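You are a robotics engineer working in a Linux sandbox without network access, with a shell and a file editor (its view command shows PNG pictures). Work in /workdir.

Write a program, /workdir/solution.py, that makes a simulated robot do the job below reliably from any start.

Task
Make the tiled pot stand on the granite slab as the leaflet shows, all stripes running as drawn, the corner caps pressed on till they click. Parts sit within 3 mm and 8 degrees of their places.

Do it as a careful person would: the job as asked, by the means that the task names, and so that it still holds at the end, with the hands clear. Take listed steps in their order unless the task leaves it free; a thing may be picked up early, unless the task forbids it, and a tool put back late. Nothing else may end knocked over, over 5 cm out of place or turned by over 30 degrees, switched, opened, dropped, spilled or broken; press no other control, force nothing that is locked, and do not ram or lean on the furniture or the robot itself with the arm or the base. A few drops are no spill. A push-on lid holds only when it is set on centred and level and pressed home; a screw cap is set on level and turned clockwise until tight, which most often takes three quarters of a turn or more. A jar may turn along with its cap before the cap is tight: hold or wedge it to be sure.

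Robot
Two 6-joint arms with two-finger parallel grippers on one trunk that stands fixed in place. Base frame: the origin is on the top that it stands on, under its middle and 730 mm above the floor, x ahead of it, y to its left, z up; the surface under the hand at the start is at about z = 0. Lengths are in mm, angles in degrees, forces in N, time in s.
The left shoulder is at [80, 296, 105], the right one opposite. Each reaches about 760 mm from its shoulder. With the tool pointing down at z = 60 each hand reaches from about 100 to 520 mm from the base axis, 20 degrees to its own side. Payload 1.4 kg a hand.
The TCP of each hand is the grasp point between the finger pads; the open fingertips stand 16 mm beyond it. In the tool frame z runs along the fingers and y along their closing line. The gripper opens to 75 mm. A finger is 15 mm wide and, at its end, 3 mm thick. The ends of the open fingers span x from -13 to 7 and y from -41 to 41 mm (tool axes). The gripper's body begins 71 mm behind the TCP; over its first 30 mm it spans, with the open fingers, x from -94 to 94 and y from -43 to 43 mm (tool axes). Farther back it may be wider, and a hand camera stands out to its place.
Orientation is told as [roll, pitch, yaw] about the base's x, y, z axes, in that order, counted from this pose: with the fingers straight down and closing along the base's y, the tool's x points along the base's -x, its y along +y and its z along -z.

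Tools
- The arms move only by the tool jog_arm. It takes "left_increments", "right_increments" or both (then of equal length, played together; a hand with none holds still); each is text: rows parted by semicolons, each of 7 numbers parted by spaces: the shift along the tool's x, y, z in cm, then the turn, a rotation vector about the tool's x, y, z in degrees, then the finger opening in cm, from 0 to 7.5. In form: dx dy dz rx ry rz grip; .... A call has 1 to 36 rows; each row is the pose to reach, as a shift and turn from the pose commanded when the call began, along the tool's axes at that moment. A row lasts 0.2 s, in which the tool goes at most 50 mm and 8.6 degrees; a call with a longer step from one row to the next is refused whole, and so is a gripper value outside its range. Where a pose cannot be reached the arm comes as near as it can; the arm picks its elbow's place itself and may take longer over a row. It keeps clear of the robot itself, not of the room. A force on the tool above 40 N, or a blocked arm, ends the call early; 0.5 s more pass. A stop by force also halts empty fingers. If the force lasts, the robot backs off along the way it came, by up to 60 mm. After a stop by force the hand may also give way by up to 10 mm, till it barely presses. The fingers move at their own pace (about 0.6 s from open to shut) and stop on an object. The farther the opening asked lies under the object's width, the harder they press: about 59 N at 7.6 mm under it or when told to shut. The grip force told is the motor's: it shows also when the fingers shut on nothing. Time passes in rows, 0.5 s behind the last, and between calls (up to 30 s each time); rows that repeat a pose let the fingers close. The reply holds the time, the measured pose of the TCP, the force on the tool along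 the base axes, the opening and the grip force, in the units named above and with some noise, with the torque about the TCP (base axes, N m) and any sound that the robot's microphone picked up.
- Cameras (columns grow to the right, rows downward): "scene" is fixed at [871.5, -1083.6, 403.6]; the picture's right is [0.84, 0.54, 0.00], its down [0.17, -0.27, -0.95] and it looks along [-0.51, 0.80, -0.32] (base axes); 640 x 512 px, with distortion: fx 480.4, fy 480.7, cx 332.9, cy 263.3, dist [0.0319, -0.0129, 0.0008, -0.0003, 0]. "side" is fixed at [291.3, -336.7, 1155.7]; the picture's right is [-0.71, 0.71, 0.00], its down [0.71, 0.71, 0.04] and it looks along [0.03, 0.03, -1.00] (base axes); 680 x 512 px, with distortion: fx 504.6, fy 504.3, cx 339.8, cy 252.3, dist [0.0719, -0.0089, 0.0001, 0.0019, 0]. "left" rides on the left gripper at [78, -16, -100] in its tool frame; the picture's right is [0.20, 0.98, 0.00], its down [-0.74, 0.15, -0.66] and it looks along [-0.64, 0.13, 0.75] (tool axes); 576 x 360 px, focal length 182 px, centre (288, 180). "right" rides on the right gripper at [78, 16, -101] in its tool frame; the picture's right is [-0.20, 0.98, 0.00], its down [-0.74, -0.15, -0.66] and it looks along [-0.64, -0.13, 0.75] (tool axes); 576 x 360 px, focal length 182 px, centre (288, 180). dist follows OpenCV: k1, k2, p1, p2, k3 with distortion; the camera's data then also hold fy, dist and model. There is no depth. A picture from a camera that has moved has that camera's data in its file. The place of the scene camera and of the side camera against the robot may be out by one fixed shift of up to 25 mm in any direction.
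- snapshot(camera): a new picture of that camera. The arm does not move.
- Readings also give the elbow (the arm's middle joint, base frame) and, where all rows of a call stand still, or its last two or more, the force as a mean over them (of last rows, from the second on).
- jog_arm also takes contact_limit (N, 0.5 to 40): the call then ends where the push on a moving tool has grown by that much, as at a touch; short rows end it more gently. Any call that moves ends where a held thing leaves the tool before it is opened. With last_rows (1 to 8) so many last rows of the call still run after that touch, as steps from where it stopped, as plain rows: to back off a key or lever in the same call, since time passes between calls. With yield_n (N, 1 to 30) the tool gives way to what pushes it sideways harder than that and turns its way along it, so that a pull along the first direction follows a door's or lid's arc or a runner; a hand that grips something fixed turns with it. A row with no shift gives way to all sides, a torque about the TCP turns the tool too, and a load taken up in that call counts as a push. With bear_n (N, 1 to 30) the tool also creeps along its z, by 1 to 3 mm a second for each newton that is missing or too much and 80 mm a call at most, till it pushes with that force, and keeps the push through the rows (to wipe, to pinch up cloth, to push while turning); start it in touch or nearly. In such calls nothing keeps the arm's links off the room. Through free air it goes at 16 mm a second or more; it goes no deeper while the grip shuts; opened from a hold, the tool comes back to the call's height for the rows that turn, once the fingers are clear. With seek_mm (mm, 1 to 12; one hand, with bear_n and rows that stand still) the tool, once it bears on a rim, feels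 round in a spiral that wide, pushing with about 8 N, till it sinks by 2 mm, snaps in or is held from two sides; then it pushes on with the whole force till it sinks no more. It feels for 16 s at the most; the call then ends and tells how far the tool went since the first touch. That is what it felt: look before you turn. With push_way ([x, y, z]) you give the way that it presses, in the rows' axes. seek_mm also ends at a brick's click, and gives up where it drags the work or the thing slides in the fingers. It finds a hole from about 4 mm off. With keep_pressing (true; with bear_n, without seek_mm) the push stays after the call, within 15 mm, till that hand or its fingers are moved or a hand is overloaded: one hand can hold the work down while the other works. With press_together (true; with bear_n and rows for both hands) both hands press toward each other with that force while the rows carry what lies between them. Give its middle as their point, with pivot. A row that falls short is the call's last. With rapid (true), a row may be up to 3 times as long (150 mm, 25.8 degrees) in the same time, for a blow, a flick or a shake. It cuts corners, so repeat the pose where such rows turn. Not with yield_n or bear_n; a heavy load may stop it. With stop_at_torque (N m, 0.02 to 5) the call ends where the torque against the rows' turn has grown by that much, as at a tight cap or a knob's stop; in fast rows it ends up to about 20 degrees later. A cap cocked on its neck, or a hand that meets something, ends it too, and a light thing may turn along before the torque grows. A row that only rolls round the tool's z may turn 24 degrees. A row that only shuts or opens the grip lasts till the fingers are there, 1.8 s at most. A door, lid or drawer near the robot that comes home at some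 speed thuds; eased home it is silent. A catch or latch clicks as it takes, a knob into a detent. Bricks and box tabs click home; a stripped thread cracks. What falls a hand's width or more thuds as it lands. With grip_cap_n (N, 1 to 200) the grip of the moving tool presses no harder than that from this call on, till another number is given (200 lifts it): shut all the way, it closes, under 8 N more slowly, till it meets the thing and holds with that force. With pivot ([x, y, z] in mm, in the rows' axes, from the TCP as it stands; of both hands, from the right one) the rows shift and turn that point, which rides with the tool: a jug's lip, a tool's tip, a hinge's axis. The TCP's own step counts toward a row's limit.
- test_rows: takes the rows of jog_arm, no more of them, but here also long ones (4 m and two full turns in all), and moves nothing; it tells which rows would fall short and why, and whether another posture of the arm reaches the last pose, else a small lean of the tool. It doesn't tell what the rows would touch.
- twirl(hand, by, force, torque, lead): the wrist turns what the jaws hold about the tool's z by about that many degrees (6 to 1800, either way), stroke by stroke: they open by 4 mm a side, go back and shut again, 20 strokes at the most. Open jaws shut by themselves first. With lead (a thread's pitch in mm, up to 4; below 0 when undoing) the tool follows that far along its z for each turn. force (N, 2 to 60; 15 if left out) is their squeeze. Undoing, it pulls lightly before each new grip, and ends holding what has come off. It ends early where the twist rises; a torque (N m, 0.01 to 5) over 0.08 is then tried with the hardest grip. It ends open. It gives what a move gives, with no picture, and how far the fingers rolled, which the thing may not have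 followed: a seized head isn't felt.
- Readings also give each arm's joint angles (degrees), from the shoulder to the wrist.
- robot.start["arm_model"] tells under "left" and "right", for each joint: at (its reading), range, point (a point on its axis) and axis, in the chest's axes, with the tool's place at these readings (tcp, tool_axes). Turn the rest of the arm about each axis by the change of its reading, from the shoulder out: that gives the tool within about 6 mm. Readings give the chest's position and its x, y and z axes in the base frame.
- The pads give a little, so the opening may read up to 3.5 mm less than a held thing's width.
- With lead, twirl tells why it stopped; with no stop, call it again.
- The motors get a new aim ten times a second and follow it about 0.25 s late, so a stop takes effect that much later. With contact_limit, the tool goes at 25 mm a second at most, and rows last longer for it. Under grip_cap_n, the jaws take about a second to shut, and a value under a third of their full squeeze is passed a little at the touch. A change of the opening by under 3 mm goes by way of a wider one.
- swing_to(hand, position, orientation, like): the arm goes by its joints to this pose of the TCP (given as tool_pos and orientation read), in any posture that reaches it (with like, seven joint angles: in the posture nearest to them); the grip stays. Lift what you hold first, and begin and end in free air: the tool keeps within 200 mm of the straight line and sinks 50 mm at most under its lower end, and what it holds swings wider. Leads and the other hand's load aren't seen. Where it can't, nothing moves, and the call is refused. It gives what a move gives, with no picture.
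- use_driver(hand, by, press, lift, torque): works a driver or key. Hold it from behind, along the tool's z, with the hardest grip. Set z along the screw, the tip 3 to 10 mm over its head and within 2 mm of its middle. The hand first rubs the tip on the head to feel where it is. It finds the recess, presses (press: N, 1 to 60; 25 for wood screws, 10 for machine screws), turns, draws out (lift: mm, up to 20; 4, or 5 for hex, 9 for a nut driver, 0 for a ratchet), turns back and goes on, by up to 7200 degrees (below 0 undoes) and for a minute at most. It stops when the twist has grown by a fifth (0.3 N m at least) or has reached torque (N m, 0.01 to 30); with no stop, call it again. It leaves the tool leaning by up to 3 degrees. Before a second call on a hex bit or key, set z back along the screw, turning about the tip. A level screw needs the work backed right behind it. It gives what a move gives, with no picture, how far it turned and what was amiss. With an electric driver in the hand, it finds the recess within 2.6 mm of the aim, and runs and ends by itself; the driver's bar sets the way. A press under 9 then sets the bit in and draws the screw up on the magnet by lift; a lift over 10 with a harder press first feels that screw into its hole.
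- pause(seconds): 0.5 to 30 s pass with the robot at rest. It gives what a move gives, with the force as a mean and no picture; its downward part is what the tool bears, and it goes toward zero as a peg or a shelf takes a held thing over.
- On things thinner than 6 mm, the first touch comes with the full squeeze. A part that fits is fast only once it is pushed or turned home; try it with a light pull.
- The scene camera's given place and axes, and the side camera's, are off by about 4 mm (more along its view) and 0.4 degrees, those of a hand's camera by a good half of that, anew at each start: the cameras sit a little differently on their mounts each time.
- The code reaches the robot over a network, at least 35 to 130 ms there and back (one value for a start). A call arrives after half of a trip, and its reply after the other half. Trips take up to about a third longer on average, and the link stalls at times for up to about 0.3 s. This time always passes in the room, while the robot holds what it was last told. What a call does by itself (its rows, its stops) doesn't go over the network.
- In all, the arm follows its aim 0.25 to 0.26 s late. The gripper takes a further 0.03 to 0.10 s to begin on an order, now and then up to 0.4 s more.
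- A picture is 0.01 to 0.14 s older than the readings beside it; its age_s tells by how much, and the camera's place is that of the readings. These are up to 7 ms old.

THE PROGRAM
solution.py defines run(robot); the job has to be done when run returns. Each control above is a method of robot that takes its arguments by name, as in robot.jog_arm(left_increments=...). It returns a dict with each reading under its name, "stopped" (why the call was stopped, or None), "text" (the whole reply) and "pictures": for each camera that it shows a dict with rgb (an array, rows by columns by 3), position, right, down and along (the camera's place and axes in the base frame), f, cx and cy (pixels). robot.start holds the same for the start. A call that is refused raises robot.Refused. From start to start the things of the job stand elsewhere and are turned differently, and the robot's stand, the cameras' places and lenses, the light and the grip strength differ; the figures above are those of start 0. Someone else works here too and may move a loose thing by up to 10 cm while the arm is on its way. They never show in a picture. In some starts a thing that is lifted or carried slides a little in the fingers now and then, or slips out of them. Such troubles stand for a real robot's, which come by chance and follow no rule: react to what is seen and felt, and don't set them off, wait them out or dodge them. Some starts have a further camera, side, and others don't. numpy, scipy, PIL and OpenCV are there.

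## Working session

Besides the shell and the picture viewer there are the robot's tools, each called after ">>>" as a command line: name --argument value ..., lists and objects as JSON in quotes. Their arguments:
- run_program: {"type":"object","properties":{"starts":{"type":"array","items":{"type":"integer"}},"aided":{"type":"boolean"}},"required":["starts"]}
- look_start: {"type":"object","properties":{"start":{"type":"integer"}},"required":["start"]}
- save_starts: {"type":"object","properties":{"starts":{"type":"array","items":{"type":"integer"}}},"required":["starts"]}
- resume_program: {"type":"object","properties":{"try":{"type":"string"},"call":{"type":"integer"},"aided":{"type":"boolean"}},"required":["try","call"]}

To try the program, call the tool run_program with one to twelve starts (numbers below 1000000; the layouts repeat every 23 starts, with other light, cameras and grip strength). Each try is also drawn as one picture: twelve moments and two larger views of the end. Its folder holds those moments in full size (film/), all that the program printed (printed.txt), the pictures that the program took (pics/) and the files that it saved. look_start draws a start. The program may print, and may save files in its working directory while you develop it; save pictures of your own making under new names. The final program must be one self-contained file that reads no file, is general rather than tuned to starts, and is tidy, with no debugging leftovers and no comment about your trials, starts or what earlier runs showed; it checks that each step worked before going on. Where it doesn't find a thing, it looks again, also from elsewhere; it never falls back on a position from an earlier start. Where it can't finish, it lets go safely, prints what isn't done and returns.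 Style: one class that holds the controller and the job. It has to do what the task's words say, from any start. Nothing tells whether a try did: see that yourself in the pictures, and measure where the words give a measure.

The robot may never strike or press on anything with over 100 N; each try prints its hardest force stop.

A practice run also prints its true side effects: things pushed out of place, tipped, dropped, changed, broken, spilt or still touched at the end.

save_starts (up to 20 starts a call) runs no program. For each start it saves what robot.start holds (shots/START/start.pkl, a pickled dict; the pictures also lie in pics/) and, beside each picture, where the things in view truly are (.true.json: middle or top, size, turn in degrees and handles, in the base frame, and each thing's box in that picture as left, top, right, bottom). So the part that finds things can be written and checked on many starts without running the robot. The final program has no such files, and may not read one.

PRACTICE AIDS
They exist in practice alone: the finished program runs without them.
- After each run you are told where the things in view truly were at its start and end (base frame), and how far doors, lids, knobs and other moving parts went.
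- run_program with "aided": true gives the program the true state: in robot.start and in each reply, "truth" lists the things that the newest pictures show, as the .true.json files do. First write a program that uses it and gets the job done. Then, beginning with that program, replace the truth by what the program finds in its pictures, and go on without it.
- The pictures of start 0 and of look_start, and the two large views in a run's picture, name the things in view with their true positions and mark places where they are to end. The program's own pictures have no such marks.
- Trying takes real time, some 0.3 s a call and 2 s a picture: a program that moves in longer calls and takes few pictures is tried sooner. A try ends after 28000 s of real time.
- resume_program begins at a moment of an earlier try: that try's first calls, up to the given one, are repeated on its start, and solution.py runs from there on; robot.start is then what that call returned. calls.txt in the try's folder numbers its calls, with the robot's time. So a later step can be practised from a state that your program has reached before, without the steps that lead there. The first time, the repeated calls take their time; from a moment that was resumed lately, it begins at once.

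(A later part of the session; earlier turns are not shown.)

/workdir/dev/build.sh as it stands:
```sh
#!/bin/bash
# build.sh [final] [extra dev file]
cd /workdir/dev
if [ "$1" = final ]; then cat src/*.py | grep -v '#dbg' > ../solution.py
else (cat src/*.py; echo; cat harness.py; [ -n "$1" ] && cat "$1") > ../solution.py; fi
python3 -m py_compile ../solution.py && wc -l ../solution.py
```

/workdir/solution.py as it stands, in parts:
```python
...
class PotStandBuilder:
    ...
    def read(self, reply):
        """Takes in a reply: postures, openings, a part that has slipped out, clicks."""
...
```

```bash
cd /workdir/dev; sed -n 300,570p src/g_work.py; cat src/h_run.py; cat harness.py
```

```text
                    if length((true - seen)[:3, 3]) < 4:
                        bias = inverse(view.tool) @ true @ inverse(seen) @ view.tool @ bias
                        seen = true
            if blocked > 1 or misses > 3:
                return
            tool = goal @ inverse(seen) @ view.tool
            if stage == "pressed" and kind == "cap" and misses == 2 and 4.6 <= height < 11:
                down = -inverse(tool)[:3, 2]
                self.play(arm, np.array([arm.q] * 3), bear_n=6, seek_mm=3, push_way=down.tolist())
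            elif stage == "lined up" and length(aside) < 4:
                self.descend(arm, tool, barrier + 10, push=4)
                stage = "pressed"
            else:
                self.descend(arm, shift(z=barrier + 4) @ tool, 9)
                stage = "lined up"

    def touch_down(self, arm, more_holds=()):
        """Lowers the held part on a free spot of the table and tells the spot; None if it fails."""
        kind = arm.held.kind
        spot = self.free_spot(arm, kind, [inverse(arm.held.pose), *more_holds])
        if spot is None:
            raise RuntimeError(f"there is no room to set the {NAMES[kind]} down")
        debug("spot", spot[:2, 3])  #dbg
        hover = joints_for(arm, shift(z=34) @ spot @ inverse(arm.held.pose))
        if not self.travel(arm, hover) or arm.held is None:
            self.seen[length(self.ground - spot[:3, 3]) < 45] = 0
            return None
        view = self.look(arm)
        self.note_parts(view, 250)
        if self.table_room(kind, spot[None])[0] < 5:
            return None
        self.descend(arm, spot @ inverse(self.sight_held(view)), 16, push=5)
        return None if arm.held is None else spot

    def set_down(self, arm):
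        """Puts the held part where it can be taken up with a better grasp."""
        if self.touch_down(arm) is not None:
            self.release(arm, levelled(tool_pose(arm, arm.q) @ arm.held.pose, 0))

    def turn_over(self, arm):
        """Rights a cap that is upside down: rolls it on its rim, and with a new grip on again."""
        def swing(start, end, height):
            holds = rolling_holds(np.linspace(start, end, 30), height + 6)
            self.follow(arm, np.vstack([arm.command, joints_for(arm, spot @ holds)]))
            self.descend(arm, spot @ rolling_holds(end, height), 6)

        grasp, radius = inverse(arm.held.pose), HALF["cap"][0]
        grasp = spin(2, np.degrees(np.arctan2(grasp[0, 1], grasp[1, 1]))) @ grasp
        arm.held.pose, tilt = inverse(grasp), np.degrees(np.arcsin(grasp[0, 2]))
        spot = self.touch_down(arm, rolling_holds((-SWING, SWING), THICKNESS / 2))
        debug("TURN OVER", float(tilt))  #dbg
        for before, after in ((THICKNESS / 2, radius), (radius, THICKNESS / 2 + 1)):
            if spot is None or arm.held is None:
                return
            self.set_grip(arm, 2 * radius + 10, ease=True)
            self.look(arm)  #dbg
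            swing(tilt, -SWING, before)
            self.look(arm)  #dbg
            self.set_grip(arm, 2 * radius - 8)
            debug("regrip", arm.opening, arm.force)  #dbg
            swing(-SWING, SWING, after)
            self.look(arm)  #dbg
            tilt = SWING
        if arm.held is not None:
            self.release(arm, spot)

    def deliver(self, arm):
        """Takes the held part to the slab, or to the table if it is no good there as it is held."""
        if len(arm.held.pitting) > 4 and np.median(arm.held.pitting) > 0.22:
            return self.turn_over(arm)
        costs, places = self.slot_costs(arm, arm.held.kind, inverse(arm.held.pose)[None])
        if not np.isfinite(costs[0]) or not arm.held.tries:
            return self.set_down(arm)
        slot, place = places[0]
        arm.held.tries -= 1
        slot.failures += 1
        if slot.kind in TILES and self.is_hemmed_in(arm.held, place):
            self.let_in(arm, place)
        else:
            self.insert(arm, place)

    # ------------------------------------------------------------------------ checking
    def judge(self, view, kind, place, inserted=False):
        """The part that a view shows near a place, and whether it is seated there.

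        A cap or strip that rests on its pins fits the picture only well beside its place.  A strip
        that was seen going down over its pins need only be there still.
        """
        goal = view.slab @ place
        others = [part for part in self.on_slab() if length((part.pose - goal)[:2, 3]) > 10]
        free = (2, 2, 2.5, 3, 3, 0.01 if kind == "cap" else 2)
        home = {"cap": (2, 2, 0.7, 0.5, 0.5, 0.01), "strip": (1.5, 1.5, 0.5, 0.3, 0.3, 0.5)}
        reaches = (6, 4, 2.5, 1.5) if kind == "cap" else (4, 2.5, 1.5)
        found = fit_part(view, kind, goal, home.get(kind, free), reaches, others)
        off = to_vector(inverse(goal) @ found.pose)
        if kind == "cap":
            found.seated = found.share > 0.78 and found.likeness > 0.6 and length(off[:2]) < 2
        elif kind == "strip":
            found.seated = (inserted and redness(view, goal) > 0.03
                            or found.share > 0.7 and found.likeness > 0.4 and length(off[:2]) < 2.5)
        else:
            found.seated = (found.share > 0.5 and found.likeness > 0.6
                            and length(off[:2]) < 1.8 and off[2] < 2 and length(off[3:]) < 3)
        debug("JUDGE", kind, off, float(found.share), float(found.likeness), found.seated)  #dbg
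        if not found.seated:
            found = fit_part(view, kind, goal, free, (6, 4, 2.5, 1.5), others)
            found.seated = False
            debug("judge free", kind, to_vector(inverse(goal) @ found.pose), float(found.share), float(found.likeness))  #dbg
        found.seen = found.seated or found.share > 0.5 and found.likeness > 0.6
        return found

    def at_slot(self, kind):
        """A (loose part, free slot, place) where such a part lies nearly right, or None."""
        for part, slot in itertools.product(self.loose(kind), self.slots):
            for place in slot.pose @ symmetries(kind) if slot.kind == kind else ():
                off = to_vector(inverse(self.slab @ place) @ part.pose)
                if length(off[:2]) < 7 and abs(off[5]) < 11 and part.nudges < 4:
                    return part, slot, place
        return None

    def views_of(self, pose):
        """Yields views of a place on the slab, the nearest first."""
        if length((tool_pose(self.active, self.active.q) - pose)[:2, 3]) < 60:
            view = self.look(self.active)
            if self.sight_slab(view, self.slab, 3):
                yield view
        yield from self.overlook_slab(self.take_over(self.nearest_arm()), 3)

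    def fill(self, slot, place):
        """Takes a slot as done."""
        self.slots = [other for other in self.slots if other is not slot]
        self.placed.append(Record(kind=slot.kind, slot=slot, pose=place))
        seated = self.on_slab()[-1]
        self.parts = [part for part in self.parts
                      if part.kind != slot.kind or length((part.pose - seated.pose)[:2, 3]) > 9]

    def seat(self, part, slot, place):
        """Checks a part that lies at its place, and rubs a tile home that rides on a rib."""
        part.nudges += 1
        astray = None
        for view in self.views_of(part.pose):
            found = self.judge(view, part.kind, place, part.inserted)
            clicked = part.kind == "cap" and self.clicks > self.count("cap")
            if found.seated or clicked and found.seen:
                self.drop(part)
                return self.fill(slot, place)
            if found.seen and part.kind in TILES:
                part.pose = self.slab @ inverse(view.slab) @ found.pose
                way = part.pose[:2, 2] * 20 + (self.slab @ place - part.pose)[:2, 3]
                return self.prod(part, 6, np.r_[(9 + 2 * part.nudges) * way / length(way), 0])
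            astray = found if found.seen else astray
        if astray is None:
            self.lose(part)
        else:
            part.pose, part.nudges = astray.pose, 4

    def count(self, kind):
        """How many parts of a kind are in their places."""
        return sum(part.kind == kind for part in self.placed)

    def nearest_arm(self):
        return min(self.arms, key=lambda arm: length((arm.base - self.slab)[:2, 3]))

    def click_caps(self):
        """Presses the placed caps, the latest first, till there has been a click for each."""
        caps = [part for part in self.on_slab() if part.kind == "cap"]
        for push, cap in itertools.product((16, 30), caps[::-1]):
            if self.clicks < len(caps):
                self.prod(cap, push)

    def recover(self, kind):
        """Looks for a part that has left the fingers."""
        def nearby():
            return sum(length((part.pose - place)[:2, 3]) < 150 for part in self.loose(kind))

        place, self.lost = levelled(self.lost, 0), None
        known, by_slab = nearby(), self.slab_gap(place[None, :3, 3])[0] < 100
        self.doubt(place)
        self.rise(self.active, 70)
        self.set_grip(self.active, OPEN)
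        self.note_parts(self.look(self.active), 300, kind if by_slab else None)
        if by_slab and nearby() <= known:
            self.search_slab(kind)

    def inspect(self):
        """Looks the work over from several sides and reopens the places that are not right."""
        suspects = [part for part in self.placed if part.kind != "cap" or self.clicks < 4]
        for view in self.overlook_slab(self.take_over(self.nearest_arm()), 4):
            suspects = [part for part in suspects
                        if not self.judge(view, part.kind, part.pose).seated]
            if not suspects:
                return
        for part in suspects:
            debug("SUSPECT", part.kind, part.pose[:2, 3])  #dbg
            self.placed = [other for other in self.placed if other is not part]
            self.slots.append(part.slot)
            if part.kind == "strip":                   # it may stand askew on its pins
                self.prod(loose_part(part.kind, self.slab @ part.pose), 10)
            self.parts.append(loose_part(part.kind, self.slab @ part.pose, inserted=True))

    # ------------------------------------------------------------------------ the whole job
    def step(self, kind):
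        """Does the next thing toward filling a place of this kind."""
        keep(self, _DBG.n)  #dbg
        nearly = self.at_slot(kind)
        if self.active.held is not None:
            self.deliver(self.active)
        elif self.lost is not None:
            self.recover(kind)
        elif nearly is not None:
            caps = self.count("cap")
            self.seat(*nearly)
            if self.count("cap") > caps:
                self.click_caps()
        else:
            self.fetch(kind)

    def assemble(self):
        """Fills the places in the leaflet's order; stops at a step that cannot be finished."""
        for kind in STEPS:
            patience = 0
            while any(slot.kind == kind for slot in self.slots):
                left = len(self.slots)
                self.step(kind)
                patience = 0 if len(self.slots) < left else patience + 1
                if patience > PATIENCE:
                    raise RuntimeError(f"one {NAMES[kind]} could not be found or put in its place")
            self.click_caps()

    def work(self):
        """Does the whole job; whatever happens, it ends with empty hands and tells what is left."""
        try:
            self.survey()
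            for _ in range(3):
                self.assemble()
                self.inspect()
                if not self.slots:
                    break
        except Exception as error:
            print("Stopped:", error)
            debug(_tb.format_exc())  #dbg
        for kind in STEPS:
            missing = sum(slot.kind == kind for slot in self.slots)
            if missing:
                print(f"Not done: {missing} x {NAMES[kind]} not in place")
        if self.clicks < self.count("cap"):
            print("Not done: a corner cap was not heard to click")
        self.withdraw()

    def withdraw(self):
        """Puts down what is held, at worst right where the hand is, and takes the hands away."""
        arm = self.active
        for _ in range(3):
            if arm.held is not None:
                with suppress(RuntimeError):
                    self.set_down(arm)
        if arm.held is not None:
            tool = tool_pose(arm, arm.q)
            down = self.line(arm, tool, (0, 0, -self.lowest(arm, arm.q)), 4)
            self.play(arm, down, contact_limit=12)
            if arm.held is not None:
                self.release(arm, tool_pose(arm, arm.q) @ arm.held.pose)
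        if self.leaflet is not None:
            for arm in self.arms:
                self.park(arm)


def run(robot):
    PotStandBuilder(robot).work()

# ======================= dev harness
import pickle as _pk, time as _time, traceback as _tb, os as _os
np.set_printoptions(precision=2, suppress=True, linewidth=200)
_DBG = Record(n=0, file=None, log=[], clock=0)
LIMIT = 2000; PATIENCE = 24
def debug(*a):
    line = f"[{_DBG.n}] " + " ".join(f"{x:.2f}" if isinstance(x, float) else str(x) for x in a)
    if _DBG.file: _DBG.file.write(line + "\n"); _DBG.file.flush()
    else: print(line)
class DevLimit(BaseException): pass
class Logged:
    def __init__(s, robot):
        s.r = robot; s.Refused = robot.Refused; s.start = robot.start; s.f = open('log.pk', 'wb')
        _DBG.file = open('debug.txt', 'w'); s.put('start', {}, robot.start)
    def put(s, n, k, r):
        if isinstance(r, dict):
            r = dict(r); r['pictures'] = {c: {a: (cv2.imencode('.png', b)[1] if a == 'rgb' else b) for a, b in p.items()} for c, p in r.get('pictures', {}).items()}
        _pk.dump((n, k, r), s.f); s.f.flush()
    def __getattr__(s, n):
        def f(**k):
            _DBG.n += 1
            try: r = getattr(s.r, n)(**k)
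            except s.Refused as e:
                s.put(n, k, str(e)); debug('refused', n, str(e)[:200]); raise
            s.put(n, k, r)
            if r.get('clock', 0) > LIMIT: raise DevLimit('dev limit')
            return r
        return f
def keep(job, name):
    if _DBG.file: _pk.dump({k: v for k, v in job.__dict__.items() if k != 'robot' and not callable(v)}, open(f'state_{name}.pk', 'wb'))
def upgrade(j):
    for k, v in dict(clicks=0, fetches=0, lost=None, interest=np.ones(2211), footing=list(FEET)).items(): j.__dict__.setdefault(k, v)
    for p in j.parts: p.__dict__.setdefault('nudges', 0); p.__dict__.setdefault("inserted", False); p.__dict__.setdefault("upright", False); p.__dict__.setdefault("rough", False)
    for a in j.arms:
        if a.held is not None:
            for k, v in dict(width=width(a.held.kind), rough=False, pitting=[]).items(): a.held.__dict__.setdefault(k, v)
    j.lookouts = lookout_postures()
def restore(job, path):
    r = job.robot; job.__dict__.update(_pk.load(open(path, 'rb'))); job.robot = r; job.__dict__.pop('views', None); upgrade(job)
    if 'clock' in r.start: job.read(r.start)
    for a in job.arms: a.unsure = True
    job.survey = lambda: None
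def main(job): job.work()
def run(robot):
    job = PotStandBuilder(Logged(robot)); t = _time.process_time()
    try: main(job)
    except (Exception, DevLimit): print(_tb.format_exc()[-700:]); debug(_tb.format_exc())
    keep(job, 'end'); debug('cpu', _time.process_time() - t, 'rss', __import__('resource').getrusage(0).ru_maxrss // 1024)
```

```bash
cd /workdir/dev; awk 'length>100 && !/#dbg/ {print FILENAME": "FNR}' src/*.py; python3 -m pyflakes ../solution.py 2>/dev/null | head; ./build.sh x_drop.py; python3 - <<'E'
import ast,sys,builtins
src=open('/workdir/solution.py').read()
t=ast.parse(src)
defs={n.name for n in ast.walk(t) if isinstance(n,(ast.FunctionDef,ast.ClassDef))}
attrs={n.attr for n in ast.walk(t) if isinstance(n,ast.Attribute) and isinstance(n.value,ast.Name) and n.value.id=='self'}
stores={n.attr for n in ast.walk(t) if isinstance(n,ast.Attribute) and isinstance(n.ctx,ast.Store)}
print('unknown self attrs',attrs-defs-stores)
names={n.id for n in ast.walk(t) if isinstance(n,ast.Name) and isinstance(n.ctx,ast.Load)}
st={n.id for n in ast.walk(t) if isinstance(n,ast.Name) and isinstance(n.ctx,ast.Store)}|{a.arg for n in ast.walk(t) if isinstance(n,ast.arguments) for a in n.args+n.kwonlyargs+([n.vararg] if n.vararg else [])+([n.kwarg] if n.kwarg else [])}
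print('unknown names',names-st-defs-set(dir(builtins)))
used=names|{n.attr for n in ast.walk(t) if isinstance(n,ast.Attribute)}
print('unused defs',defs-used)
print('unused consts',{n for n in st if n.isupper()}-names)
E
cp -r src /tmp/src_023
```

```text
2403 ../solution.py
unknown self attrs set()
unknown names {'_tb', 'itertools', 'error', '_pk', 'cv2', 'suppress', 'np', 'Rotation', 'Record', 'lru_cache', '_time', 'e'}
unused defs {'__getattr__', 'run', '__init__', 'restore'}
unused consts set()
```

>>> run_program --starts '[148,152,153,176,183,145,160,199,206,194,198,187]'

```text
start 148: the program ran to its end; ended at 2102 s after 820 calls; force stops 0; side effects: none; picture: runs/023_start148/film.png
truly, at the start (base frame, mm): granite slab middle [336.0, 58.0, 12.0], turned -91.0 degrees; brown centre tile middle [395.0, 511.0, 6.0], turned 118.0 degrees; grey striped tile middle [129.0, 94.0, 6.0], turned -37.0 degrees; grey striped tile middle [136.0, 232.0, 6.0], turned -178.0 degrees; grey striped tile middle [534.0, 288.0, 6.0], turned -30.0 degrees; grey striped tile middle [256.0, 239.0, 6.0], turned 160.0 degrees; cream striped tile middle [351.0, 297.0, 6.0], turned -62.0 degrees; cream striped tile middle [184.0, 422.0, 6.0], turned 73.0 degrees; cream striped tile middle [449.0, 297.0, 6.0], turned -153.0 degrees; cream striped tile middle [176.0, 315.0, 6.0], turned -178.0 degrees; walnut edge strip middle [39.0, -181.0, 6.0], turned 7.0 degrees; walnut edge strip middle [198.0, -364.0, 6.0], turned -14.0 degrees; walnut edge strip middle [338.0, -283.0, 6.0], turned -113.0 degrees; walnut edge strip middle [379.0, -132.0, 6.0], turned 164.0 degrees; brass corner cap middle [104.0, -117.0, 6.0], turned -10.0 degrees; brass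 corner cap middle [249.0, -276.0, 6.0], turned -81.0 degrees
truly, at the end (base frame, mm): granite slab middle [336.0, 58.0, 12.0], turned -91.0 degrees; brown centre tile middle [335.0, 59.0, 22.0], turned 90.0 degrees; grey striped tile middle [336.0, 111.0, 22.0], turned -1.0 degrees; grey striped tile middle [387.0, 58.0, 22.0], turned -91.0 degrees; grey striped tile middle [335.0, 7.0, 22.0], turned 179.0 degrees; grey striped tile middle [284.0, 59.0, 22.0], turned 89.0 degrees; cream striped tile middle [283.0, 7.0, 22.0], turned 180.0 degrees; cream striped tile middle [388.0, 110.0, 22.0], turned 180.0 degrees; cream striped tile middle [284.0, 111.0, 22.0], turned -90.0 degrees; walnut edge strip middle [335.0, -31.0, 22.0], turned 179.0 degrees; walnut edge strip middle [336.0, 148.0, 22.0], turned 180.0 degrees; walnut edge strip middle [427.0, 58.0, 24.0], turned -91.0 degrees; walnut edge strip middle [246.0, 59.0, 22.0], turned -91.0 degrees; brass corner cap middle [424.0, -32.0, 22.0], turned -119.0 degrees; brass corner cap middle [246.0, -30.0, 23.0], turned 80.0 degrees; brass corner cap middle [426.0, 147.0, 23.0], turned 124.0 degrees
w
    if held is None or plan.get(held.kind) != job.count(held.kind): return plain(arm, path)
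                                                                           ~~~~~^^^^^^^^^^^
  File "solution.py", line 1159, in follow
    played = self.play(arm, paced(arm.side, path, 36, 7.5))
  File "solution.py", line 1089, in play
    reply = self.read(self.robot.jog_arm(**{arm.name + "_increments": text}, **options))
                      ~~~~~~~~~~~~~~~~~~^^^^^^^^^^^^^^^^^^^^^^^^^^^^^^^^^^^^^^^^^^^^^^^
  File "solution.py", line 2355, in f
    if r.get('clock', 0) > LIMIT: raise DevLimit('dev limit')
                                  ^^^^^^^^^^^^^^^^^^^^^^^^^^^
<run_path>.DevLimit: dev limit

start 152: the program ran to its end; ended at 2109 s after 771 calls; force stops 0; side effects: none; picture: runs/023_start152/film.png
truly, at the start (base frame, mm): granite slab middle [330.0, 150.0, 12.0], turned -90.0 degrees; brown centre tile middle [359.0, 359.0, 6.0], turned -60.0 degrees; grey striped tile middle [187.0, 433.0, 6.0], turned -121.0 degrees; grey striped tile middle [442.0, 307.0, 6.0], turned -138.0 degrees; grey striped tile middle [350.0, 456.0, 6.0], turned 54.0 degrees; grey striped tile middle [333.0, 547.0, 6.0], turned 174.0 degrees; cream striped tile middle [169.0, 524.0, 6.0], turned 77.0 degrees; cream striped tile middle [188.0, 332.0, 6.0], turned -66.0 degrees; cream striped tile middle [456.0, 477.0, 6.0], turned 43.0 degrees; cream striped tile middle [485.0, 154.0, 6.0], turned 113.0 degrees; walnut edge strip middle [138.0, 78.0, 6.0], turned 59.0 degrees; walnut edge strip middle [297.0, -267.0, 6.0], turned 22.0 degrees; walnut edge strip middle [523.0, -120.0, 6.0], turned -5.0 degrees; walnut edge strip middle [261.0, -169.0, 6.0], turned -28.0 degrees; brass corner cap middle [112.0, 178.0, 6.0], turned -28.0 degrees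; brass corner cap middle [356.0, -68.0, 6.0], turned -134.0 degrees
truly, at the end (base frame, mm): granite slab middle [330.0, 150.0, 12.0], turned -90.0 degrees; brown centre tile middle [330.0, 150.0, 22.0], turned -90.0 degrees; grey striped tile middle [278.0, 150.0, 22.0], turned -90.0 degrees; grey striped tile middle [330.0, 98.0, 22.0], turned 180.0 degrees; grey striped tile middle [330.0, 202.0, 22.0], turned 0.0 degrees; grey striped tile middle [382.0, 150.0, 22.0], turned -90.0 degrees; cream striped tile middle [287.0, 264.0, 20.0], turned 90.0 degrees; cream striped tile middle [382.0, 202.0, 22.0], turned 0.0 degrees; cream striped tile middle [278.0, 98.0, 22.0], turned 0.0 degrees; cream striped tile middle [382.0, 98.0, 22.0], turned 90.0 degrees; walnut edge strip middle [240.0, 150.0, 22.0], turned 90.0 degrees; walnut edge strip middle [330.0, 61.0, 22.0], turned 0.0 degrees; walnut edge strip middle [420.0, 149.0, 22.0], turned 90.0 degrees; walnut edge strip middle [330.0, 239.0, 22.0], turned 0.0 degrees; brass corner cap middle [419.0, 60.0, 23.0], turned 104.0 degrees; brass corner cap middle [419.0, 239.0, 22.0], turned -2.0 degrees
w
    if held is None or plan.get(held.kind) != job.count(held.kind): return plain(arm, path)
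                                                                           ~~~~~^^^^^^^^^^^
  File "solution.py", line 1159, in follow
    played = self.play(arm, paced(arm.side, path, 36, 7.5))
  File "solution.py", line 1089, in play
    reply = self.read(self.robot.jog_arm(**{arm.name + "_increments": text}, **options))
                      ~~~~~~~~~~~~~~~~~~^^^^^^^^^^^^^^^^^^^^^^^^^^^^^^^^^^^^^^^^^^^^^^^
  File "solution.py", line 2355, in f
    if r.get('clock', 0) > LIMIT: raise DevLimit('dev limit')
                                  ^^^^^^^^^^^^^^^^^^^^^^^^^^^
<run_path>.DevLimit: dev limit

start 153: the program ran to its end; ended at 875 s after 453 calls; force stops 0; side effects: none; picture: runs/023_start153/film.png
truly, at the start (base frame, mm): granite slab middle [343.0, -11.0, 12.0], turned 177.0 degrees; brown centre tile middle [157.0, 52.0, 6.0], turned -102.0 degrees; grey striped tile middle [294.0, 186.0, 6.0], turned 23.0 degrees; grey striped tile middle [324.0, 435.0, 6.0], turned -88.0 degrees; grey striped tile middle [505.0, 326.0, 6.0], turned 16.0 degrees; grey striped tile middle [158.0, 425.0, 6.0], turned -34.0 degrees; cream striped tile middle [285.0, 263.0, 6.0], turned 165.0 degrees; cream striped tile middle [27.0, 121.0, 6.0], turned 144.0 degrees; cream striped tile middle [418.0, 201.0, 6.0], turned 109.0 degrees; cream striped tile middle [176.0, 262.0, 6.0], turned 105.0 degrees; walnut edge strip middle [292.0, -144.0, 6.0], turned 2.0 degrees; walnut edge strip middle [369.0, -216.0, 6.0], turned 1.0 degrees; walnut edge strip middle [461.0, -335.0, 6.0], turned -175.0 degrees; walnut edge strip middle [225.0, -369.0, 6.0], turned 123.0 degrees; brass corner cap middle [145.0, -75.0, 6.0], turned -94.0 degrees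; brass corner cap middle [178.0, -141.0, 6.0], turned 165.0 degrees
truly, at the end (base frame, mm): granite slab middle [343.0, -11.0, 12.0], turned 177.0 degrees; brown centre tile middle [343.0, -11.0, 22.0], turned -92.0 degrees; grey striped tile middle [346.0, 41.0, 22.0], turned -3.0 degrees; grey striped tile middle [291.0, -9.0, 22.0], turned -93.0 degrees; grey striped tile middle [341.0, -63.0, 22.0], turned -2.0 degrees; grey striped tile middle [395.0, -14.0, 22.0], turned -93.0 degrees; cream striped tile middle [294.0, 43.0, 22.0], turned 88.0 degrees; cream striped tile middle [392.0, -65.0, 22.0], turned 88.0 degrees; cream striped tile middle [289.0, -61.0, 22.0], turned -2.0 degrees; cream striped tile middle [398.0, 38.0, 22.0], turned -2.0 degrees; walnut edge strip middle [346.0, 78.0, 22.0], turned -3.0 degrees; walnut edge strip middle [254.0, -6.0, 22.0], turned 87.0 degrees; walnut edge strip middle [432.0, -15.0, 22.0], turned -93.0 degrees; walnut edge strip middle [339.0, -100.0, 22.0], turned 177.0 degrees; brass corner cap middle [428.0, -104.0, 22.0], turned -8.0 degrees; brass corner cap middle [250.0, -96.0, 23.0], turned 121.0 degrees

start 176: the program ran to its end; ended at 1029 s after 486 calls; force stops 0; side effects: none; picture: runs/023_start176/film.png
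truly, at the start (base frame, mm): granite slab middle [343.0, -11.0, 12.0], turned 177.0 degrees; brown centre tile middle [157.0, 52.0, 6.0], turned -102.0 degrees; grey striped tile middle [294.0, 186.0, 6.0], turned 23.0 degrees; grey striped tile middle [324.0, 435.0, 6.0], turned -88.0 degrees; grey striped tile middle [505.0, 326.0, 6.0], turned 16.0 degrees; grey striped tile middle [158.0, 425.0, 6.0], turned -34.0 degrees; cream striped tile middle [285.0, 263.0, 6.0], turned 165.0 degrees; cream striped tile middle [27.0, 121.0, 6.0], turned 144.0 degrees; cream striped tile middle [418.0, 201.0, 6.0], turned 109.0 degrees; cream striped tile middle [176.0, 262.0, 6.0], turned 105.0 degrees; walnut edge strip middle [292.0, -144.0, 6.0], turned 2.0 degrees; walnut edge strip middle [369.0, -216.0, 6.0], turned 1.0 degrees; walnut edge strip middle [461.0, -335.0, 6.0], turned -175.0 degrees; walnut edge strip middle [225.0, -369.0, 6.0], turned 123.0 degrees; brass corner cap middle [145.0, -75.0, 6.0], turned -94.0 degrees; brass corner cap middle [178.0, -141.0, 6.0], turned 165.0 degrees
truly, at the end (base frame, mm): granite slab middle [343.0, -11.0, 12.0], turned 177.0 degrees; brown centre tile middle [342.0, -11.0, 22.0], turned -93.0 degrees; grey striped tile middle [345.0, 41.0, 22.0], turned -3.0 degrees; grey striped tile middle [291.0, -9.0, 22.0], turned -93.0 degrees; grey striped tile middle [395.0, -13.0, 22.0], turned 87.0 degrees; grey striped tile middle [340.0, -63.0, 22.0], turned -2.0 degrees; cream striped tile middle [294.0, 43.0, 22.0], turned 87.0 degrees; cream striped tile middle [398.0, 38.0, 22.0], turned 177.0 degrees; cream striped tile middle [393.0, -66.0, 22.0], turned 88.0 degrees; cream striped tile middle [289.0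, -61.0, 22.0], turned -3.0 degrees; walnut edge strip middle [347.0, 79.0, 22.0], turned -2.0 degrees; walnut edge strip middle [432.0, -14.0, 22.0], turned 87.0 degrees; walnut edge strip middle [254.0, -8.0, 22.0], turned -93.0 degrees; walnut edge strip middle [338.0, -101.0, 22.0], turned 177.0 degrees; brass corner cap middle [428.0, -105.0, 23.0], turned -6.0 degrees; brass corner cap middle [249.0, -96.0, 23.0], turned 122.0 degrees

start 183: the program ran to its end; ended at 976 s after 468 calls; force stops 0; side effects: none; picture: runs/023_start183/film.png
truly, at the start (base frame, mm): granite slab middle [323.0, -141.0, 12.0], turned -86.0 degrees; brown centre tile middle [317.0, 245.0, 6.0], turned -79.0 degrees; grey striped tile middle [240.0, 126.0, 6.0], turned -38.0 degrees; grey striped tile middle [488.0, 193.0, 6.0], turned 102.0 degrees; grey striped tile middle [162.0, 232.0, 6.0], turned 84.0 degrees; grey striped tile middle [405.0, 68.0, 6.0], turned -54.0 degrees; cream striped tile middle [182.0, 34.0, 6.0], turned 54.0 degrees; cream striped tile middle [265.0, 31.0, 6.0], turned 13.0 degrees; cream striped tile middle [157.0, -65.0, 6.0], turned -133.0 degrees; cream striped tile middle [106.0, -149.0, 6.0], turned 106.0 degrees; walnut edge strip middle [324.0, -307.0, 6.0], turned -169.0 degrees; walnut edge strip middle [149.0, -574.0, 6.0], turned -150.0 degrees; walnut edge strip middle [464.0, -252.0, 6.0], turned 84.0 degrees; walnut edge strip middle [426.0, -489.0, 6.0], turned 171.0 degrees; brass corner cap middle [460.0, -123.0, 6.0], turned -4.0 degrees; brass corner cap middle [175.0, -260.0, 6.0], turned 88.0 degrees
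truly, at the end (base frame, mm): granite slab middle [323.0, -141.0, 12.0], turned -86.0 degrees; brown centre tile middle [323.0, -141.0, 22.0], turned -177.0 degrees; grey striped tile middle [320.0, -89.0, 22.0], turned 3.0 degrees; grey striped tile middle [327.0, -192.0, 22.0], turned 4.0 degrees; grey striped tile middle [271.0, -144.0, 22.0], turned -87.0 degrees; grey striped tile middle [375.0, -138.0, 22.0], turned -86.0 degrees; cream striped tile middle [378.0, -189.0, 22.0], turned -87.0 degrees; cream striped tile middle [268.0, -92.0, 22.0], turned 93.0 degrees; cream striped tile middle [275.0, -196.0, 22.0], turned -176.0 degrees; cream striped tile middle [372.0, -86.0, 22.0], turned -176.0 degrees; walnut edge strip middle [413.0, -136.0, 22.0], turned -86.0 degrees; walnut edge strip middle [318.0, -52.0, 22.0], turned 3.0 degrees; walnut edge strip middle [329.0, -231.0, 22.0], turned 4.0 degrees; walnut edge strip middle [234.0, -147.0, 22.0], turned -87.0 degrees; brass corner cap middle [418.0, -225.0, 22.0], turned 8.0 degrees; brass corner cap middle [240.0, -236.0, 23.0], turned 130.0 degrees

start 145: the program ran to its end; ended at 2108 s after 663 calls; force stops 0; side effects: none; picture: runs/023_start145/film.png
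truly, at the start (base frame, mm): granite slab middle [310.0, -39.0, 12.0], turned -95.0 degrees; brown centre tile middle [209.0, 347.0, 6.0], turned -43.0 degrees; grey striped tile middle [366.0, 242.0, 6.0], turned -39.0 degrees; grey striped tile middle [410.0, 121.0, 6.0], turned 66.0 degrees; grey striped tile middle [516.0, 239.0, 6.0], turned 123.0 degrees; grey striped tile middle [257.0, 176.0, 6.0], turned -28.0 degrees; cream striped tile middle [137.0, 89.0, 6.0], turned -9.0 degrees; cream striped tile middle [535.0, 373.0, 6.0], turned 142.0 degrees; cream striped tile middle [236.0, 262.0, 6.0], turned 142.0 degrees; cream striped tile middle [474.0, 18.0, 6.0], turned -22.0 degrees; walnut edge strip middle [41.0, -149.0, 6.0], turned 55.0 degrees; walnut edge strip middle [253.0, -265.0, 6.0], turned 178.0 degrees; walnut edge strip middle [417.0, -415.0, 6.0], turned -100.0 degrees; walnut edge strip middle [148.0, -352.0, 6.0], turned -89.0 degrees; brass corner cap middle [209.0, -211.0, 6.0], turned 178.0 degrees; brass corner cap middle [437.0, -179.0, 6.0], turned -18.0 degrees
truly, at the end (base frame, mm): granite slab middle [310.0, -39.0, 12.0], turned -95.0 degrees; brown centre tile middle [209.0, 347.0, 6.0], turned -43.0 degrees; grey striped tile middle [366.0, 242.0, 6.0], turned -39.0 degrees; grey striped tile middle [410.0, 121.0, 6.0], turned 66.0 degrees; grey striped tile middle [516.0, 239.0, 6.0], turned 123.0 degrees; grey striped tile middle [257.0, 176.0, 6.0], turned -28.0 degrees; cream striped tile middle [137.0, 89.0, 6.0], turned -9.0 degrees; cream striped tile middle [535.0, 373.0, 6.0], turned 142.0 degrees; cream striped tile middle [236.0, 262.0, 6.0], turned 142.0 degrees; cream striped tile middle [474.0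, 18.0, 6.0], turned -22.0 degrees; walnut edge strip middle [400.0, -46.0, 22.0], turned 85.0 degrees; walnut edge strip middle [303.0, -128.0, 22.0], turned 175.0 degrees; walnut edge strip middle [222.0, -31.0, 22.0], turned -95.0 degrees; walnut edge strip middle [376.0, -192.0, 22.0], turned 95.0 degrees; brass corner cap middle [213.0, -120.0, 23.0], turned 135.0 degrees; brass corner cap middle [408.0, 43.0, 23.0], turned -23.0 degrees
w
    if held is None or plan.get(held.kind) != job.count(held.kind): return plain(arm, path)
                                                                           ~~~~~^^^^^^^^^^^
  File "solution.py", line 1159, in follow
    played = self.play(arm, paced(arm.side, path, 36, 7.5))
  File "solution.py", line 1089, in play
    reply = self.read(self.robot.jog_arm(**{arm.name + "_increments": text}, **options))
                      ~~~~~~~~~~~~~~~~~~^^^^^^^^^^^^^^^^^^^^^^^^^^^^^^^^^^^^^^^^^^^^^^^
  File "solution.py", line 2355, in f
    if r.get('clock', 0) > LIMIT: raise DevLimit('dev limit')
                                  ^^^^^^^^^^^^^^^^^^^^^^^^^^^
<run_path>.DevLimit: dev limit

start 160: the program ran to its end; ended at 2105 s after 682 calls; force stops 0; side effects: none; picture: runs/023_start160/film.png
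truly, at the start (base frame, mm): granite slab middle [323.0, -141.0, 12.0], turned -86.0 degrees; brown centre tile middle [317.0, 245.0, 6.0], turned -79.0 degrees; grey striped tile middle [240.0, 126.0, 6.0], turned -38.0 degrees; grey striped tile middle [488.0, 193.0, 6.0], turned 102.0 degrees; grey striped tile middle [162.0, 232.0, 6.0], turned 84.0 degrees; grey striped tile middle [405.0, 68.0, 6.0], turned -54.0 degrees; cream striped tile middle [182.0, 34.0, 6.0], turned 54.0 degrees; cream striped tile middle [265.0, 31.0, 6.0], turned 13.0 degrees; cream striped tile middle [157.0, -65.0, 6.0], turned -133.0 degrees; cream striped tile middle [106.0, -149.0, 6.0], turned 106.0 degrees; walnut edge strip middle [324.0, -307.0, 6.0], turned -169.0 degrees; walnut edge strip middle [149.0, -574.0, 6.0], turned -150.0 degrees; walnut edge strip middle [464.0, -252.0, 6.0], turned 84.0 degrees; walnut edge strip middle [426.0, -489.0, 6.0], turned 171.0 degrees; brass corner cap middle [460.0, -123.0, 6.0], turned -4.0 degrees; brass corner cap middle [175.0, -260.0, 6.0], turned 88.0 degrees
truly, at the end (base frame, mm): granite slab middle [323.0, -141.0, 12.0], turned -86.0 degrees; brown centre tile middle [324.0, -141.0, 22.0], turned -176.0 degrees; grey striped tile middle [321.0, -89.0, 22.0], turned 4.0 degrees; grey striped tile middle [433.0, -39.0, 19.0], turned 106.0 degrees; grey striped tile middle [271.0, -144.0, 22.0], turned -86.0 degrees; grey striped tile middle [327.0, -192.0, 22.0], turned 4.0 degrees; cream striped tile middle [182.0, 34.0, 6.0], turned 54.0 degrees; cream striped tile middle [265.0, 31.0, 6.0], turned 13.0 degrees; cream striped tile middle [157.0, -65.0, 6.0], turned -133.0 degrees; cream striped tile middle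 [106.0, -149.0, 6.0], turned 106.0 degrees; walnut edge strip middle [234.0, -146.0, 22.0], turned -86.0 degrees; walnut edge strip middle [328.0, -230.0, 22.0], turned 4.0 degrees; walnut edge strip middle [412.0, -136.0, 22.0], turned 94.0 degrees; walnut edge strip middle [318.0, -51.0, 22.0], turned -177.0 degrees; brass corner cap middle [418.0, -224.0, 23.0], turned 12.0 degrees; brass corner cap middle [240.0, -236.0, 22.0], turned 131.0 degrees
w
    if held is None or plan.get(held.kind) != job.count(held.kind): return plain(arm, path)
                                                                           ~~~~~^^^^^^^^^^^
  File "solution.py", line 1159, in follow
    played = self.play(arm, paced(arm.side, path, 36, 7.5))
  File "solution.py", line 1089, in play
    reply = self.read(self.robot.jog_arm(**{arm.name + "_increments": text}, **options))
                      ~~~~~~~~~~~~~~~~~~^^^^^^^^^^^^^^^^^^^^^^^^^^^^^^^^^^^^^^^^^^^^^^^
  File "solution.py", line 2355, in f
    if r.get('clock', 0) > LIMIT: raise DevLimit('dev limit')
                                  ^^^^^^^^^^^^^^^^^^^^^^^^^^^
<run_path>.DevLimit: dev limit

start 199: the program ran to its end; ended at 2100 s after 777 calls; force stops 0; side effects: none; picture: runs/023_start199/film.png
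truly, at the start (base frame, mm): granite slab middle [343.0, -11.0, 12.0], turned 177.0 degrees; brown centre tile middle [157.0, 52.0, 6.0], turned -102.0 degrees; grey striped tile middle [294.0, 186.0, 6.0], turned 23.0 degrees; grey striped tile middle [324.0, 435.0, 6.0], turned -88.0 degrees; grey striped tile middle [505.0, 326.0, 6.0], turned 16.0 degrees; grey striped tile middle [158.0, 425.0, 6.0], turned -34.0 degrees; cream striped tile middle [285.0, 263.0, 6.0], turned 165.0 degrees; cream striped tile middle [27.0, 121.0, 6.0], turned 144.0 degrees; cream striped tile middle [418.0, 201.0, 6.0], turned 109.0 degrees; cream striped tile middle [176.0, 262.0, 6.0], turned 105.0 degrees; walnut edge strip middle [292.0, -144.0, 6.0], turned 2.0 degrees; walnut edge strip middle [369.0, -216.0, 6.0], turned 1.0 degrees; walnut edge strip middle [461.0, -335.0, 6.0], turned -175.0 degrees; walnut edge strip middle [225.0, -369.0, 6.0], turned 123.0 degrees; brass corner cap middle [145.0, -75.0, 6.0], turned -94.0 degrees; brass corner cap middle [178.0, -141.0, 6.0], turned 165.0 degrees
truly, at the end (base frame, mm): granite slab middle [343.0, -11.0, 12.0], turned 177.0 degrees; brown centre tile middle [343.0, -11.0, 22.0], turned -93.0 degrees; grey striped tile middle [345.0, 41.0, 22.0], turned -2.0 degrees; grey striped tile middle [291.0, -8.0, 22.0], turned -93.0 degrees; grey striped tile middle [394.0, -14.0, 22.0], turned 87.0 degrees; grey striped tile middle [341.0, -63.0, 22.0], turned -3.0 degrees; cream striped tile middle [303.0, 152.0, 6.0], turned -71.0 degrees; cream striped tile middle [293.0, 43.0, 22.0], turned -92.0 degrees; cream striped tile middle [289.0, -61.0, 22.0], turned -2.0 degrees; cream striped tile middle [398.0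, 39.0, 22.0], turned -3.0 degrees; walnut edge strip middle [347.0, 79.0, 22.0], turned -3.0 degrees; walnut edge strip middle [254.0, -7.0, 22.0], turned 87.0 degrees; walnut edge strip middle [433.0, -16.0, 22.0], turned -93.0 degrees; walnut edge strip middle [339.0, -101.0, 22.0], turned 177.0 degrees; brass corner cap middle [428.0, -105.0, 23.0], turned -5.0 degrees; brass corner cap middle [437.0, 75.0, 23.0], turned -128.0 degrees
w
    if held is None or plan.get(held.kind) != job.count(held.kind): return plain(arm, path)
                                                                           ~~~~~^^^^^^^^^^^
  File "solution.py", line 1159, in follow
    played = self.play(arm, paced(arm.side, path, 36, 7.5))
  File "solution.py", line 1089, in play
    reply = self.read(self.robot.jog_arm(**{arm.name + "_increments": text}, **options))
                      ~~~~~~~~~~~~~~~~~~^^^^^^^^^^^^^^^^^^^^^^^^^^^^^^^^^^^^^^^^^^^^^^^
  File "solution.py", line 2355, in f
    if r.get('clock', 0) > LIMIT: raise DevLimit('dev limit')
                                  ^^^^^^^^^^^^^^^^^^^^^^^^^^^
<run_path>.DevLimit: dev limit

start 206: the program ran to its end; ended at 782 s after 303 calls; force stops 0; side effects: none; picture: runs/023_start206/film.png
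truly, at the start (base frame, mm): granite slab middle [323.0, -141.0, 12.0], turned -86.0 degrees; brown centre tile middle [317.0, 245.0, 6.0], turned -79.0 degrees; grey striped tile middle [240.0, 126.0, 6.0], turned -38.0 degrees; grey striped tile middle [488.0, 193.0, 6.0], turned 102.0 degrees; grey striped tile middle [162.0, 232.0, 6.0], turned 84.0 degrees; grey striped tile middle [405.0, 68.0, 6.0], turned -54.0 degrees; cream striped tile middle [182.0, 34.0, 6.0], turned 54.0 degrees; cream striped tile middle [265.0, 31.0, 6.0], turned 13.0 degrees; cream striped tile middle [157.0, -65.0, 6.0], turned -133.0 degrees; cream striped tile middle [106.0, -149.0, 6.0], turned 106.0 degrees; walnut edge strip middle [324.0, -307.0, 6.0], turned -169.0 degrees; walnut edge strip middle [149.0, -574.0, 6.0], turned -150.0 degrees; walnut edge strip middle [464.0, -252.0, 6.0], turned 84.0 degrees; walnut edge strip middle [426.0, -489.0, 6.0], turned 171.0 degrees; brass corner cap middle [460.0, -123.0, 6.0], turned -4.0 degrees; brass corner cap middle [175.0, -260.0, 6.0], turned 88.0 degrees
truly, at the end (base frame, mm): granite slab middle [323.0, -141.0, 12.0], turned -86.0 degrees; brown centre tile middle [317.0, 245.0, 6.0], turned -79.0 degrees; grey striped tile middle [240.0, 126.0, 6.0], turned -38.0 degrees; grey striped tile middle [488.0, 193.0, 6.0], turned 102.0 degrees; grey striped tile middle [162.0, 232.0, 6.0], turned 84.0 degrees; grey striped tile middle [405.0, 68.0, 6.0], turned -54.0 degrees; cream striped tile middle [182.0, 34.0, 6.0], turned 54.0 degrees; cream striped tile middle [265.0, 31.0, 6.0], turned 13.0 degrees; cream striped tile middle [157.0, -65.0, 6.0], turned -133.0 degrees; cream striped tile middle [106.0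, -149.0, 6.0], turned 106.0 degrees; walnut edge strip middle [324.0, -307.0, 6.0], turned -169.0 degrees; walnut edge strip middle [149.0, -574.0, 6.0], turned -150.0 degrees; walnut edge strip middle [464.0, -252.0, 6.0], turned 84.0 degrees; walnut edge strip middle [426.0, -489.0, 6.0], turned 171.0 degrees; brass corner cap middle [228.0, -57.0, 23.0], turned 46.0 degrees; brass corner cap middle [240.0, -236.0, 23.0], turned 129.0 degrees
Stopped: one corner cap could not be found or put in its place
Not done: 1 x corner cap not in place
Not done: 4 x edge strip not in place
Not done: 1 x centre tile not in place
Not done: 4 x grey tile not in place
Not done: 4 x cream tile not in place

start 194: the program ran to its end; ended at 520 s after 279 calls; force stops 0; side effects: none; picture: runs/023_start194/film.png
truly, at the start (base frame, mm): granite slab middle [336.0, 58.0, 12.0], turned -91.0 degrees; brown centre tile middle [395.0, 511.0, 6.0], turned 118.0 degrees; grey striped tile middle [129.0, 94.0, 6.0], turned -37.0 degrees; grey striped tile middle [136.0, 232.0, 6.0], turned -178.0 degrees; grey striped tile middle [534.0, 288.0, 6.0], turned -30.0 degrees; grey striped tile middle [256.0, 239.0, 6.0], turned 160.0 degrees; cream striped tile middle [351.0, 297.0, 6.0], turned -62.0 degrees; cream striped tile middle [184.0, 422.0, 6.0], turned 73.0 degrees; cream striped tile middle [449.0, 297.0, 6.0], turned -153.0 degrees; cream striped tile middle [176.0, 315.0, 6.0], turned -178.0 degrees; walnut edge strip middle [39.0, -181.0, 6.0], turned 7.0 degrees; walnut edge strip middle [198.0, -364.0, 6.0], turned -14.0 degrees; walnut edge strip middle [338.0, -283.0, 6.0], turned -113.0 degrees; walnut edge strip middle [379.0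, -132.0, 6.0], turned 164.0 degrees; brass corner cap middle [104.0, -117.0, 6.0], turned -10.0 degrees; brass corner cap middle [249.0, -276.0, 6.0], turned -81.0 degrees
truly, at the end (base frame, mm): granite slab middle [336.0, 58.0, 12.0], turned -91.0 degrees; brown centre tile middle [395.0, 511.0, 6.0], turned 118.0 degrees; grey striped tile middle [129.0, 94.0, 6.0], turned -37.0 degrees; grey striped tile middle [136.0, 232.0, 6.0], turned -178.0 degrees; grey striped tile middle [534.0, 288.0, 6.0], turned -30.0 degrees; grey striped tile middle [256.0, 239.0, 6.0], turned 160.0 degrees; cream striped tile middle [351.0, 297.0, 6.0], turned -62.0 degrees; cream striped tile middle [184.0, 422.0, 6.0], turned 73.0 degrees; cream striped tile middle [449.0, 297.0, 6.0], turned -153.0 degrees; cream striped tile middle [176.0, 315.0, 6.0], turned -178.0 degrees; walnut edge strip middle [99.0, -146.0, 6.0], turned -15.0 degrees; walnut edge strip middle [427.0, 58.0, 24.0], turned 89.0 degrees; walnut edge strip middle [334.0, -32.0, 22.0], turned 179.0 degrees; walnut edge strip middle [246.0, 59.0, 22.0], turned -91.0 degrees; brass corner cap middle [424.0, -32.0, 22.0], turned 79.0 degrees; brass corner cap middle [245.0, -30.0, 22.0], turned 75.0 degrees
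Stopped: there is no room to set the edge strip down
Not done: 1 x edge strip not in place
Not done: 1 x centre tile not in place
Not done: 4 x grey tile not in place
Not done: 4 x cream tile not in place

start 198: the program ran to its end; ended at 511 s after 236 calls; force stops 0; side effects: none; picture: runs/023_start198/film.png
truly, at the start (base frame, mm): granite slab middle [330.0, 150.0, 12.0], turned -90.0 degrees; brown centre tile middle [359.0, 359.0, 6.0], turned -60.0 degrees; grey striped tile middle [187.0, 433.0, 6.0], turned -121.0 degrees; grey striped tile middle [442.0, 307.0, 6.0], turned -138.0 degrees; grey striped tile middle [350.0, 456.0, 6.0], turned 54.0 degrees; grey striped tile middle [333.0, 547.0, 6.0], turned 174.0 degrees; cream striped tile middle [169.0, 524.0, 6.0], turned 77.0 degrees; cream striped tile middle [188.0, 332.0, 6.0], turned -66.0 degrees; cream striped tile middle [456.0, 477.0, 6.0], turned 43.0 degrees; cream striped tile middle [485.0, 154.0, 6.0], turned 113.0 degrees; walnut edge strip middle [138.0, 78.0, 6.0], turned 59.0 degrees; walnut edge strip middle [297.0, -267.0, 6.0], turned 22.0 degrees; walnut edge strip middle [523.0, -120.0, 6.0], turned -5.0 degrees; walnut edge strip middle [261.0, -169.0, 6.0], turned -28.0 degrees; brass corner cap middle [112.0, 178.0, 6.0], turned -28.0 degrees; brass corner cap middle [356.0, -68.0, 6.0], turned -134.0 degrees
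truly, at the end (base frame, mm): granite slab middle [330.0, 150.0, 12.0], turned -90.0 degrees; brown centre tile middle [359.0, 359.0, 6.0], turned -60.0 degrees; grey striped tile middle [187.0, 433.0, 6.0], turned -121.0 degrees; grey striped tile middle [442.0, 307.0, 6.0], turned -138.0 degrees; grey striped tile middle [350.0, 456.0, 6.0], turned 54.0 degrees; grey striped tile middle [331.0, 547.0, 6.0], turned 174.0 degrees; cream striped tile middle [169.0, 524.0, 6.0], turned 77.0 degrees; cream striped tile middle [188.0, 332.0, 6.0], turned -66.0 degrees; cream striped tile middle [456.0, 477.0, 6.0], turned 43.0 degrees; cream striped tile middle [485.0, 154.0, 6.0], turned 113.0 degrees; walnut edge strip middle [138.0, 78.0, 6.0], turned 59.0 degrees; walnut edge strip middle [297.0, -267.0, 6.0], turned 22.0 degrees; walnut edge strip middle [523.0, -120.0, 6.0], turned -5.0 degrees; walnut edge strip middle [261.0, -169.0, 6.0], turned -28.0 degrees; brass corner cap middle [420.0, 240.0, 23.0], turned -72.0 degrees; brass corner cap middle [241.0, 239.0, 22.0], turned -75.0 degrees
Stopped: there is no room to set the corner cap down
Not done: 1 x corner cap not in place
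Not done: 4 x edge strip not in place
Not done: 1 x centre tile not in place
Not done: 4 x grey tile not in place
Not done: 4 x cream tile not in place

start 187: the program ran to its end; ended at 1104 s after 580 calls; force stops 0; side effects: none; picture: runs/023_start187/film.png
truly, at the start (base frame, mm): granite slab middle [465.0, -181.0, 12.0], turned -132.0 degrees; brown centre tile middle [379.0, 165.0, 6.0], turned 15.0 degrees; grey striped tile middle [274.0, 58.0, 6.0], turned 35.0 degrees; grey striped tile middle [269.0, -72.0, 6.0], turned 37.0 degrees; grey striped tile middle [157.0, -12.0, 6.0], turned 25.0 degrees; grey striped tile middle [298.0, 268.0, 6.0], turned -23.0 degrees; cream striped tile middle [355.0, -46.0, 6.0], turned -87.0 degrees; cream striped tile middle [185.0, 249.0, 6.0], turned 39.0 degrees; cream striped tile middle [119.0, -194.0, 6.0], turned 68.0 degrees; cream striped tile middle [300.0, -249.0, 6.0], turned -118.0 degrees; walnut edge strip middle [408.0, -394.0, 6.0], turned -73.0 degrees; walnut edge strip middle [542.0, -327.0, 6.0], turned 33.0 degrees; walnut edge strip middle [640.0, -324.0, 6.0], turned 41.0 degrees; walnut edge strip middle [700.0, -357.0, 6.0], turned -153.0 degrees; brass corner cap middle [551.0, -409.0, 6.0], turned 22.0 degrees; brass corner cap middle [741.0, -416.0, 6.0], turned -165.0 degrees
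truly, at the end (base frame, mm): granite slab middle [465.0, -181.0, 12.0], turned -132.0 degrees; brown centre tile middle [465.0, -182.0, 22.0], turned 138.0 degrees; grey striped tile middle [500.0, -143.0, 22.0], turned -42.0 degrees; grey striped tile middle [426.0, -147.0, 22.0], turned -132.0 degrees; grey striped tile middle [504.0, -216.0, 22.0], turned -132.0 degrees; grey striped tile middle [430.0, -219.0, 22.0], turned -42.0 degrees; cream striped tile middle [469.0, -254.0, 22.0], turned -132.0 degrees; cream striped tile middle [461.0, -108.0, 22.0], turned -132.0 degrees; cream striped tile middle [539.0, -177.0, 22.0], turned 138.0 degrees; cream striped tile middle [392.0, -185.0, 22.0], turned 138.0 degrees; walnut edge strip middle [405.0, -248.0, 22.0], turned -42.0 degrees; walnut edge strip middle [532.0, -240.0, 22.0], turned 48.0 degrees; walnut edge strip middle [525.0, -114.0, 22.0], turned -42.0 degrees; walnut edge strip middle [398.0, -122.0, 22.0], turned -132.0 degrees; brass corner cap middle [339.0, -188.0, 23.0], turned 59.0 degrees; brass corner cap middle [592.0, -174.0, 23.0], turned -152.0 degrees
```

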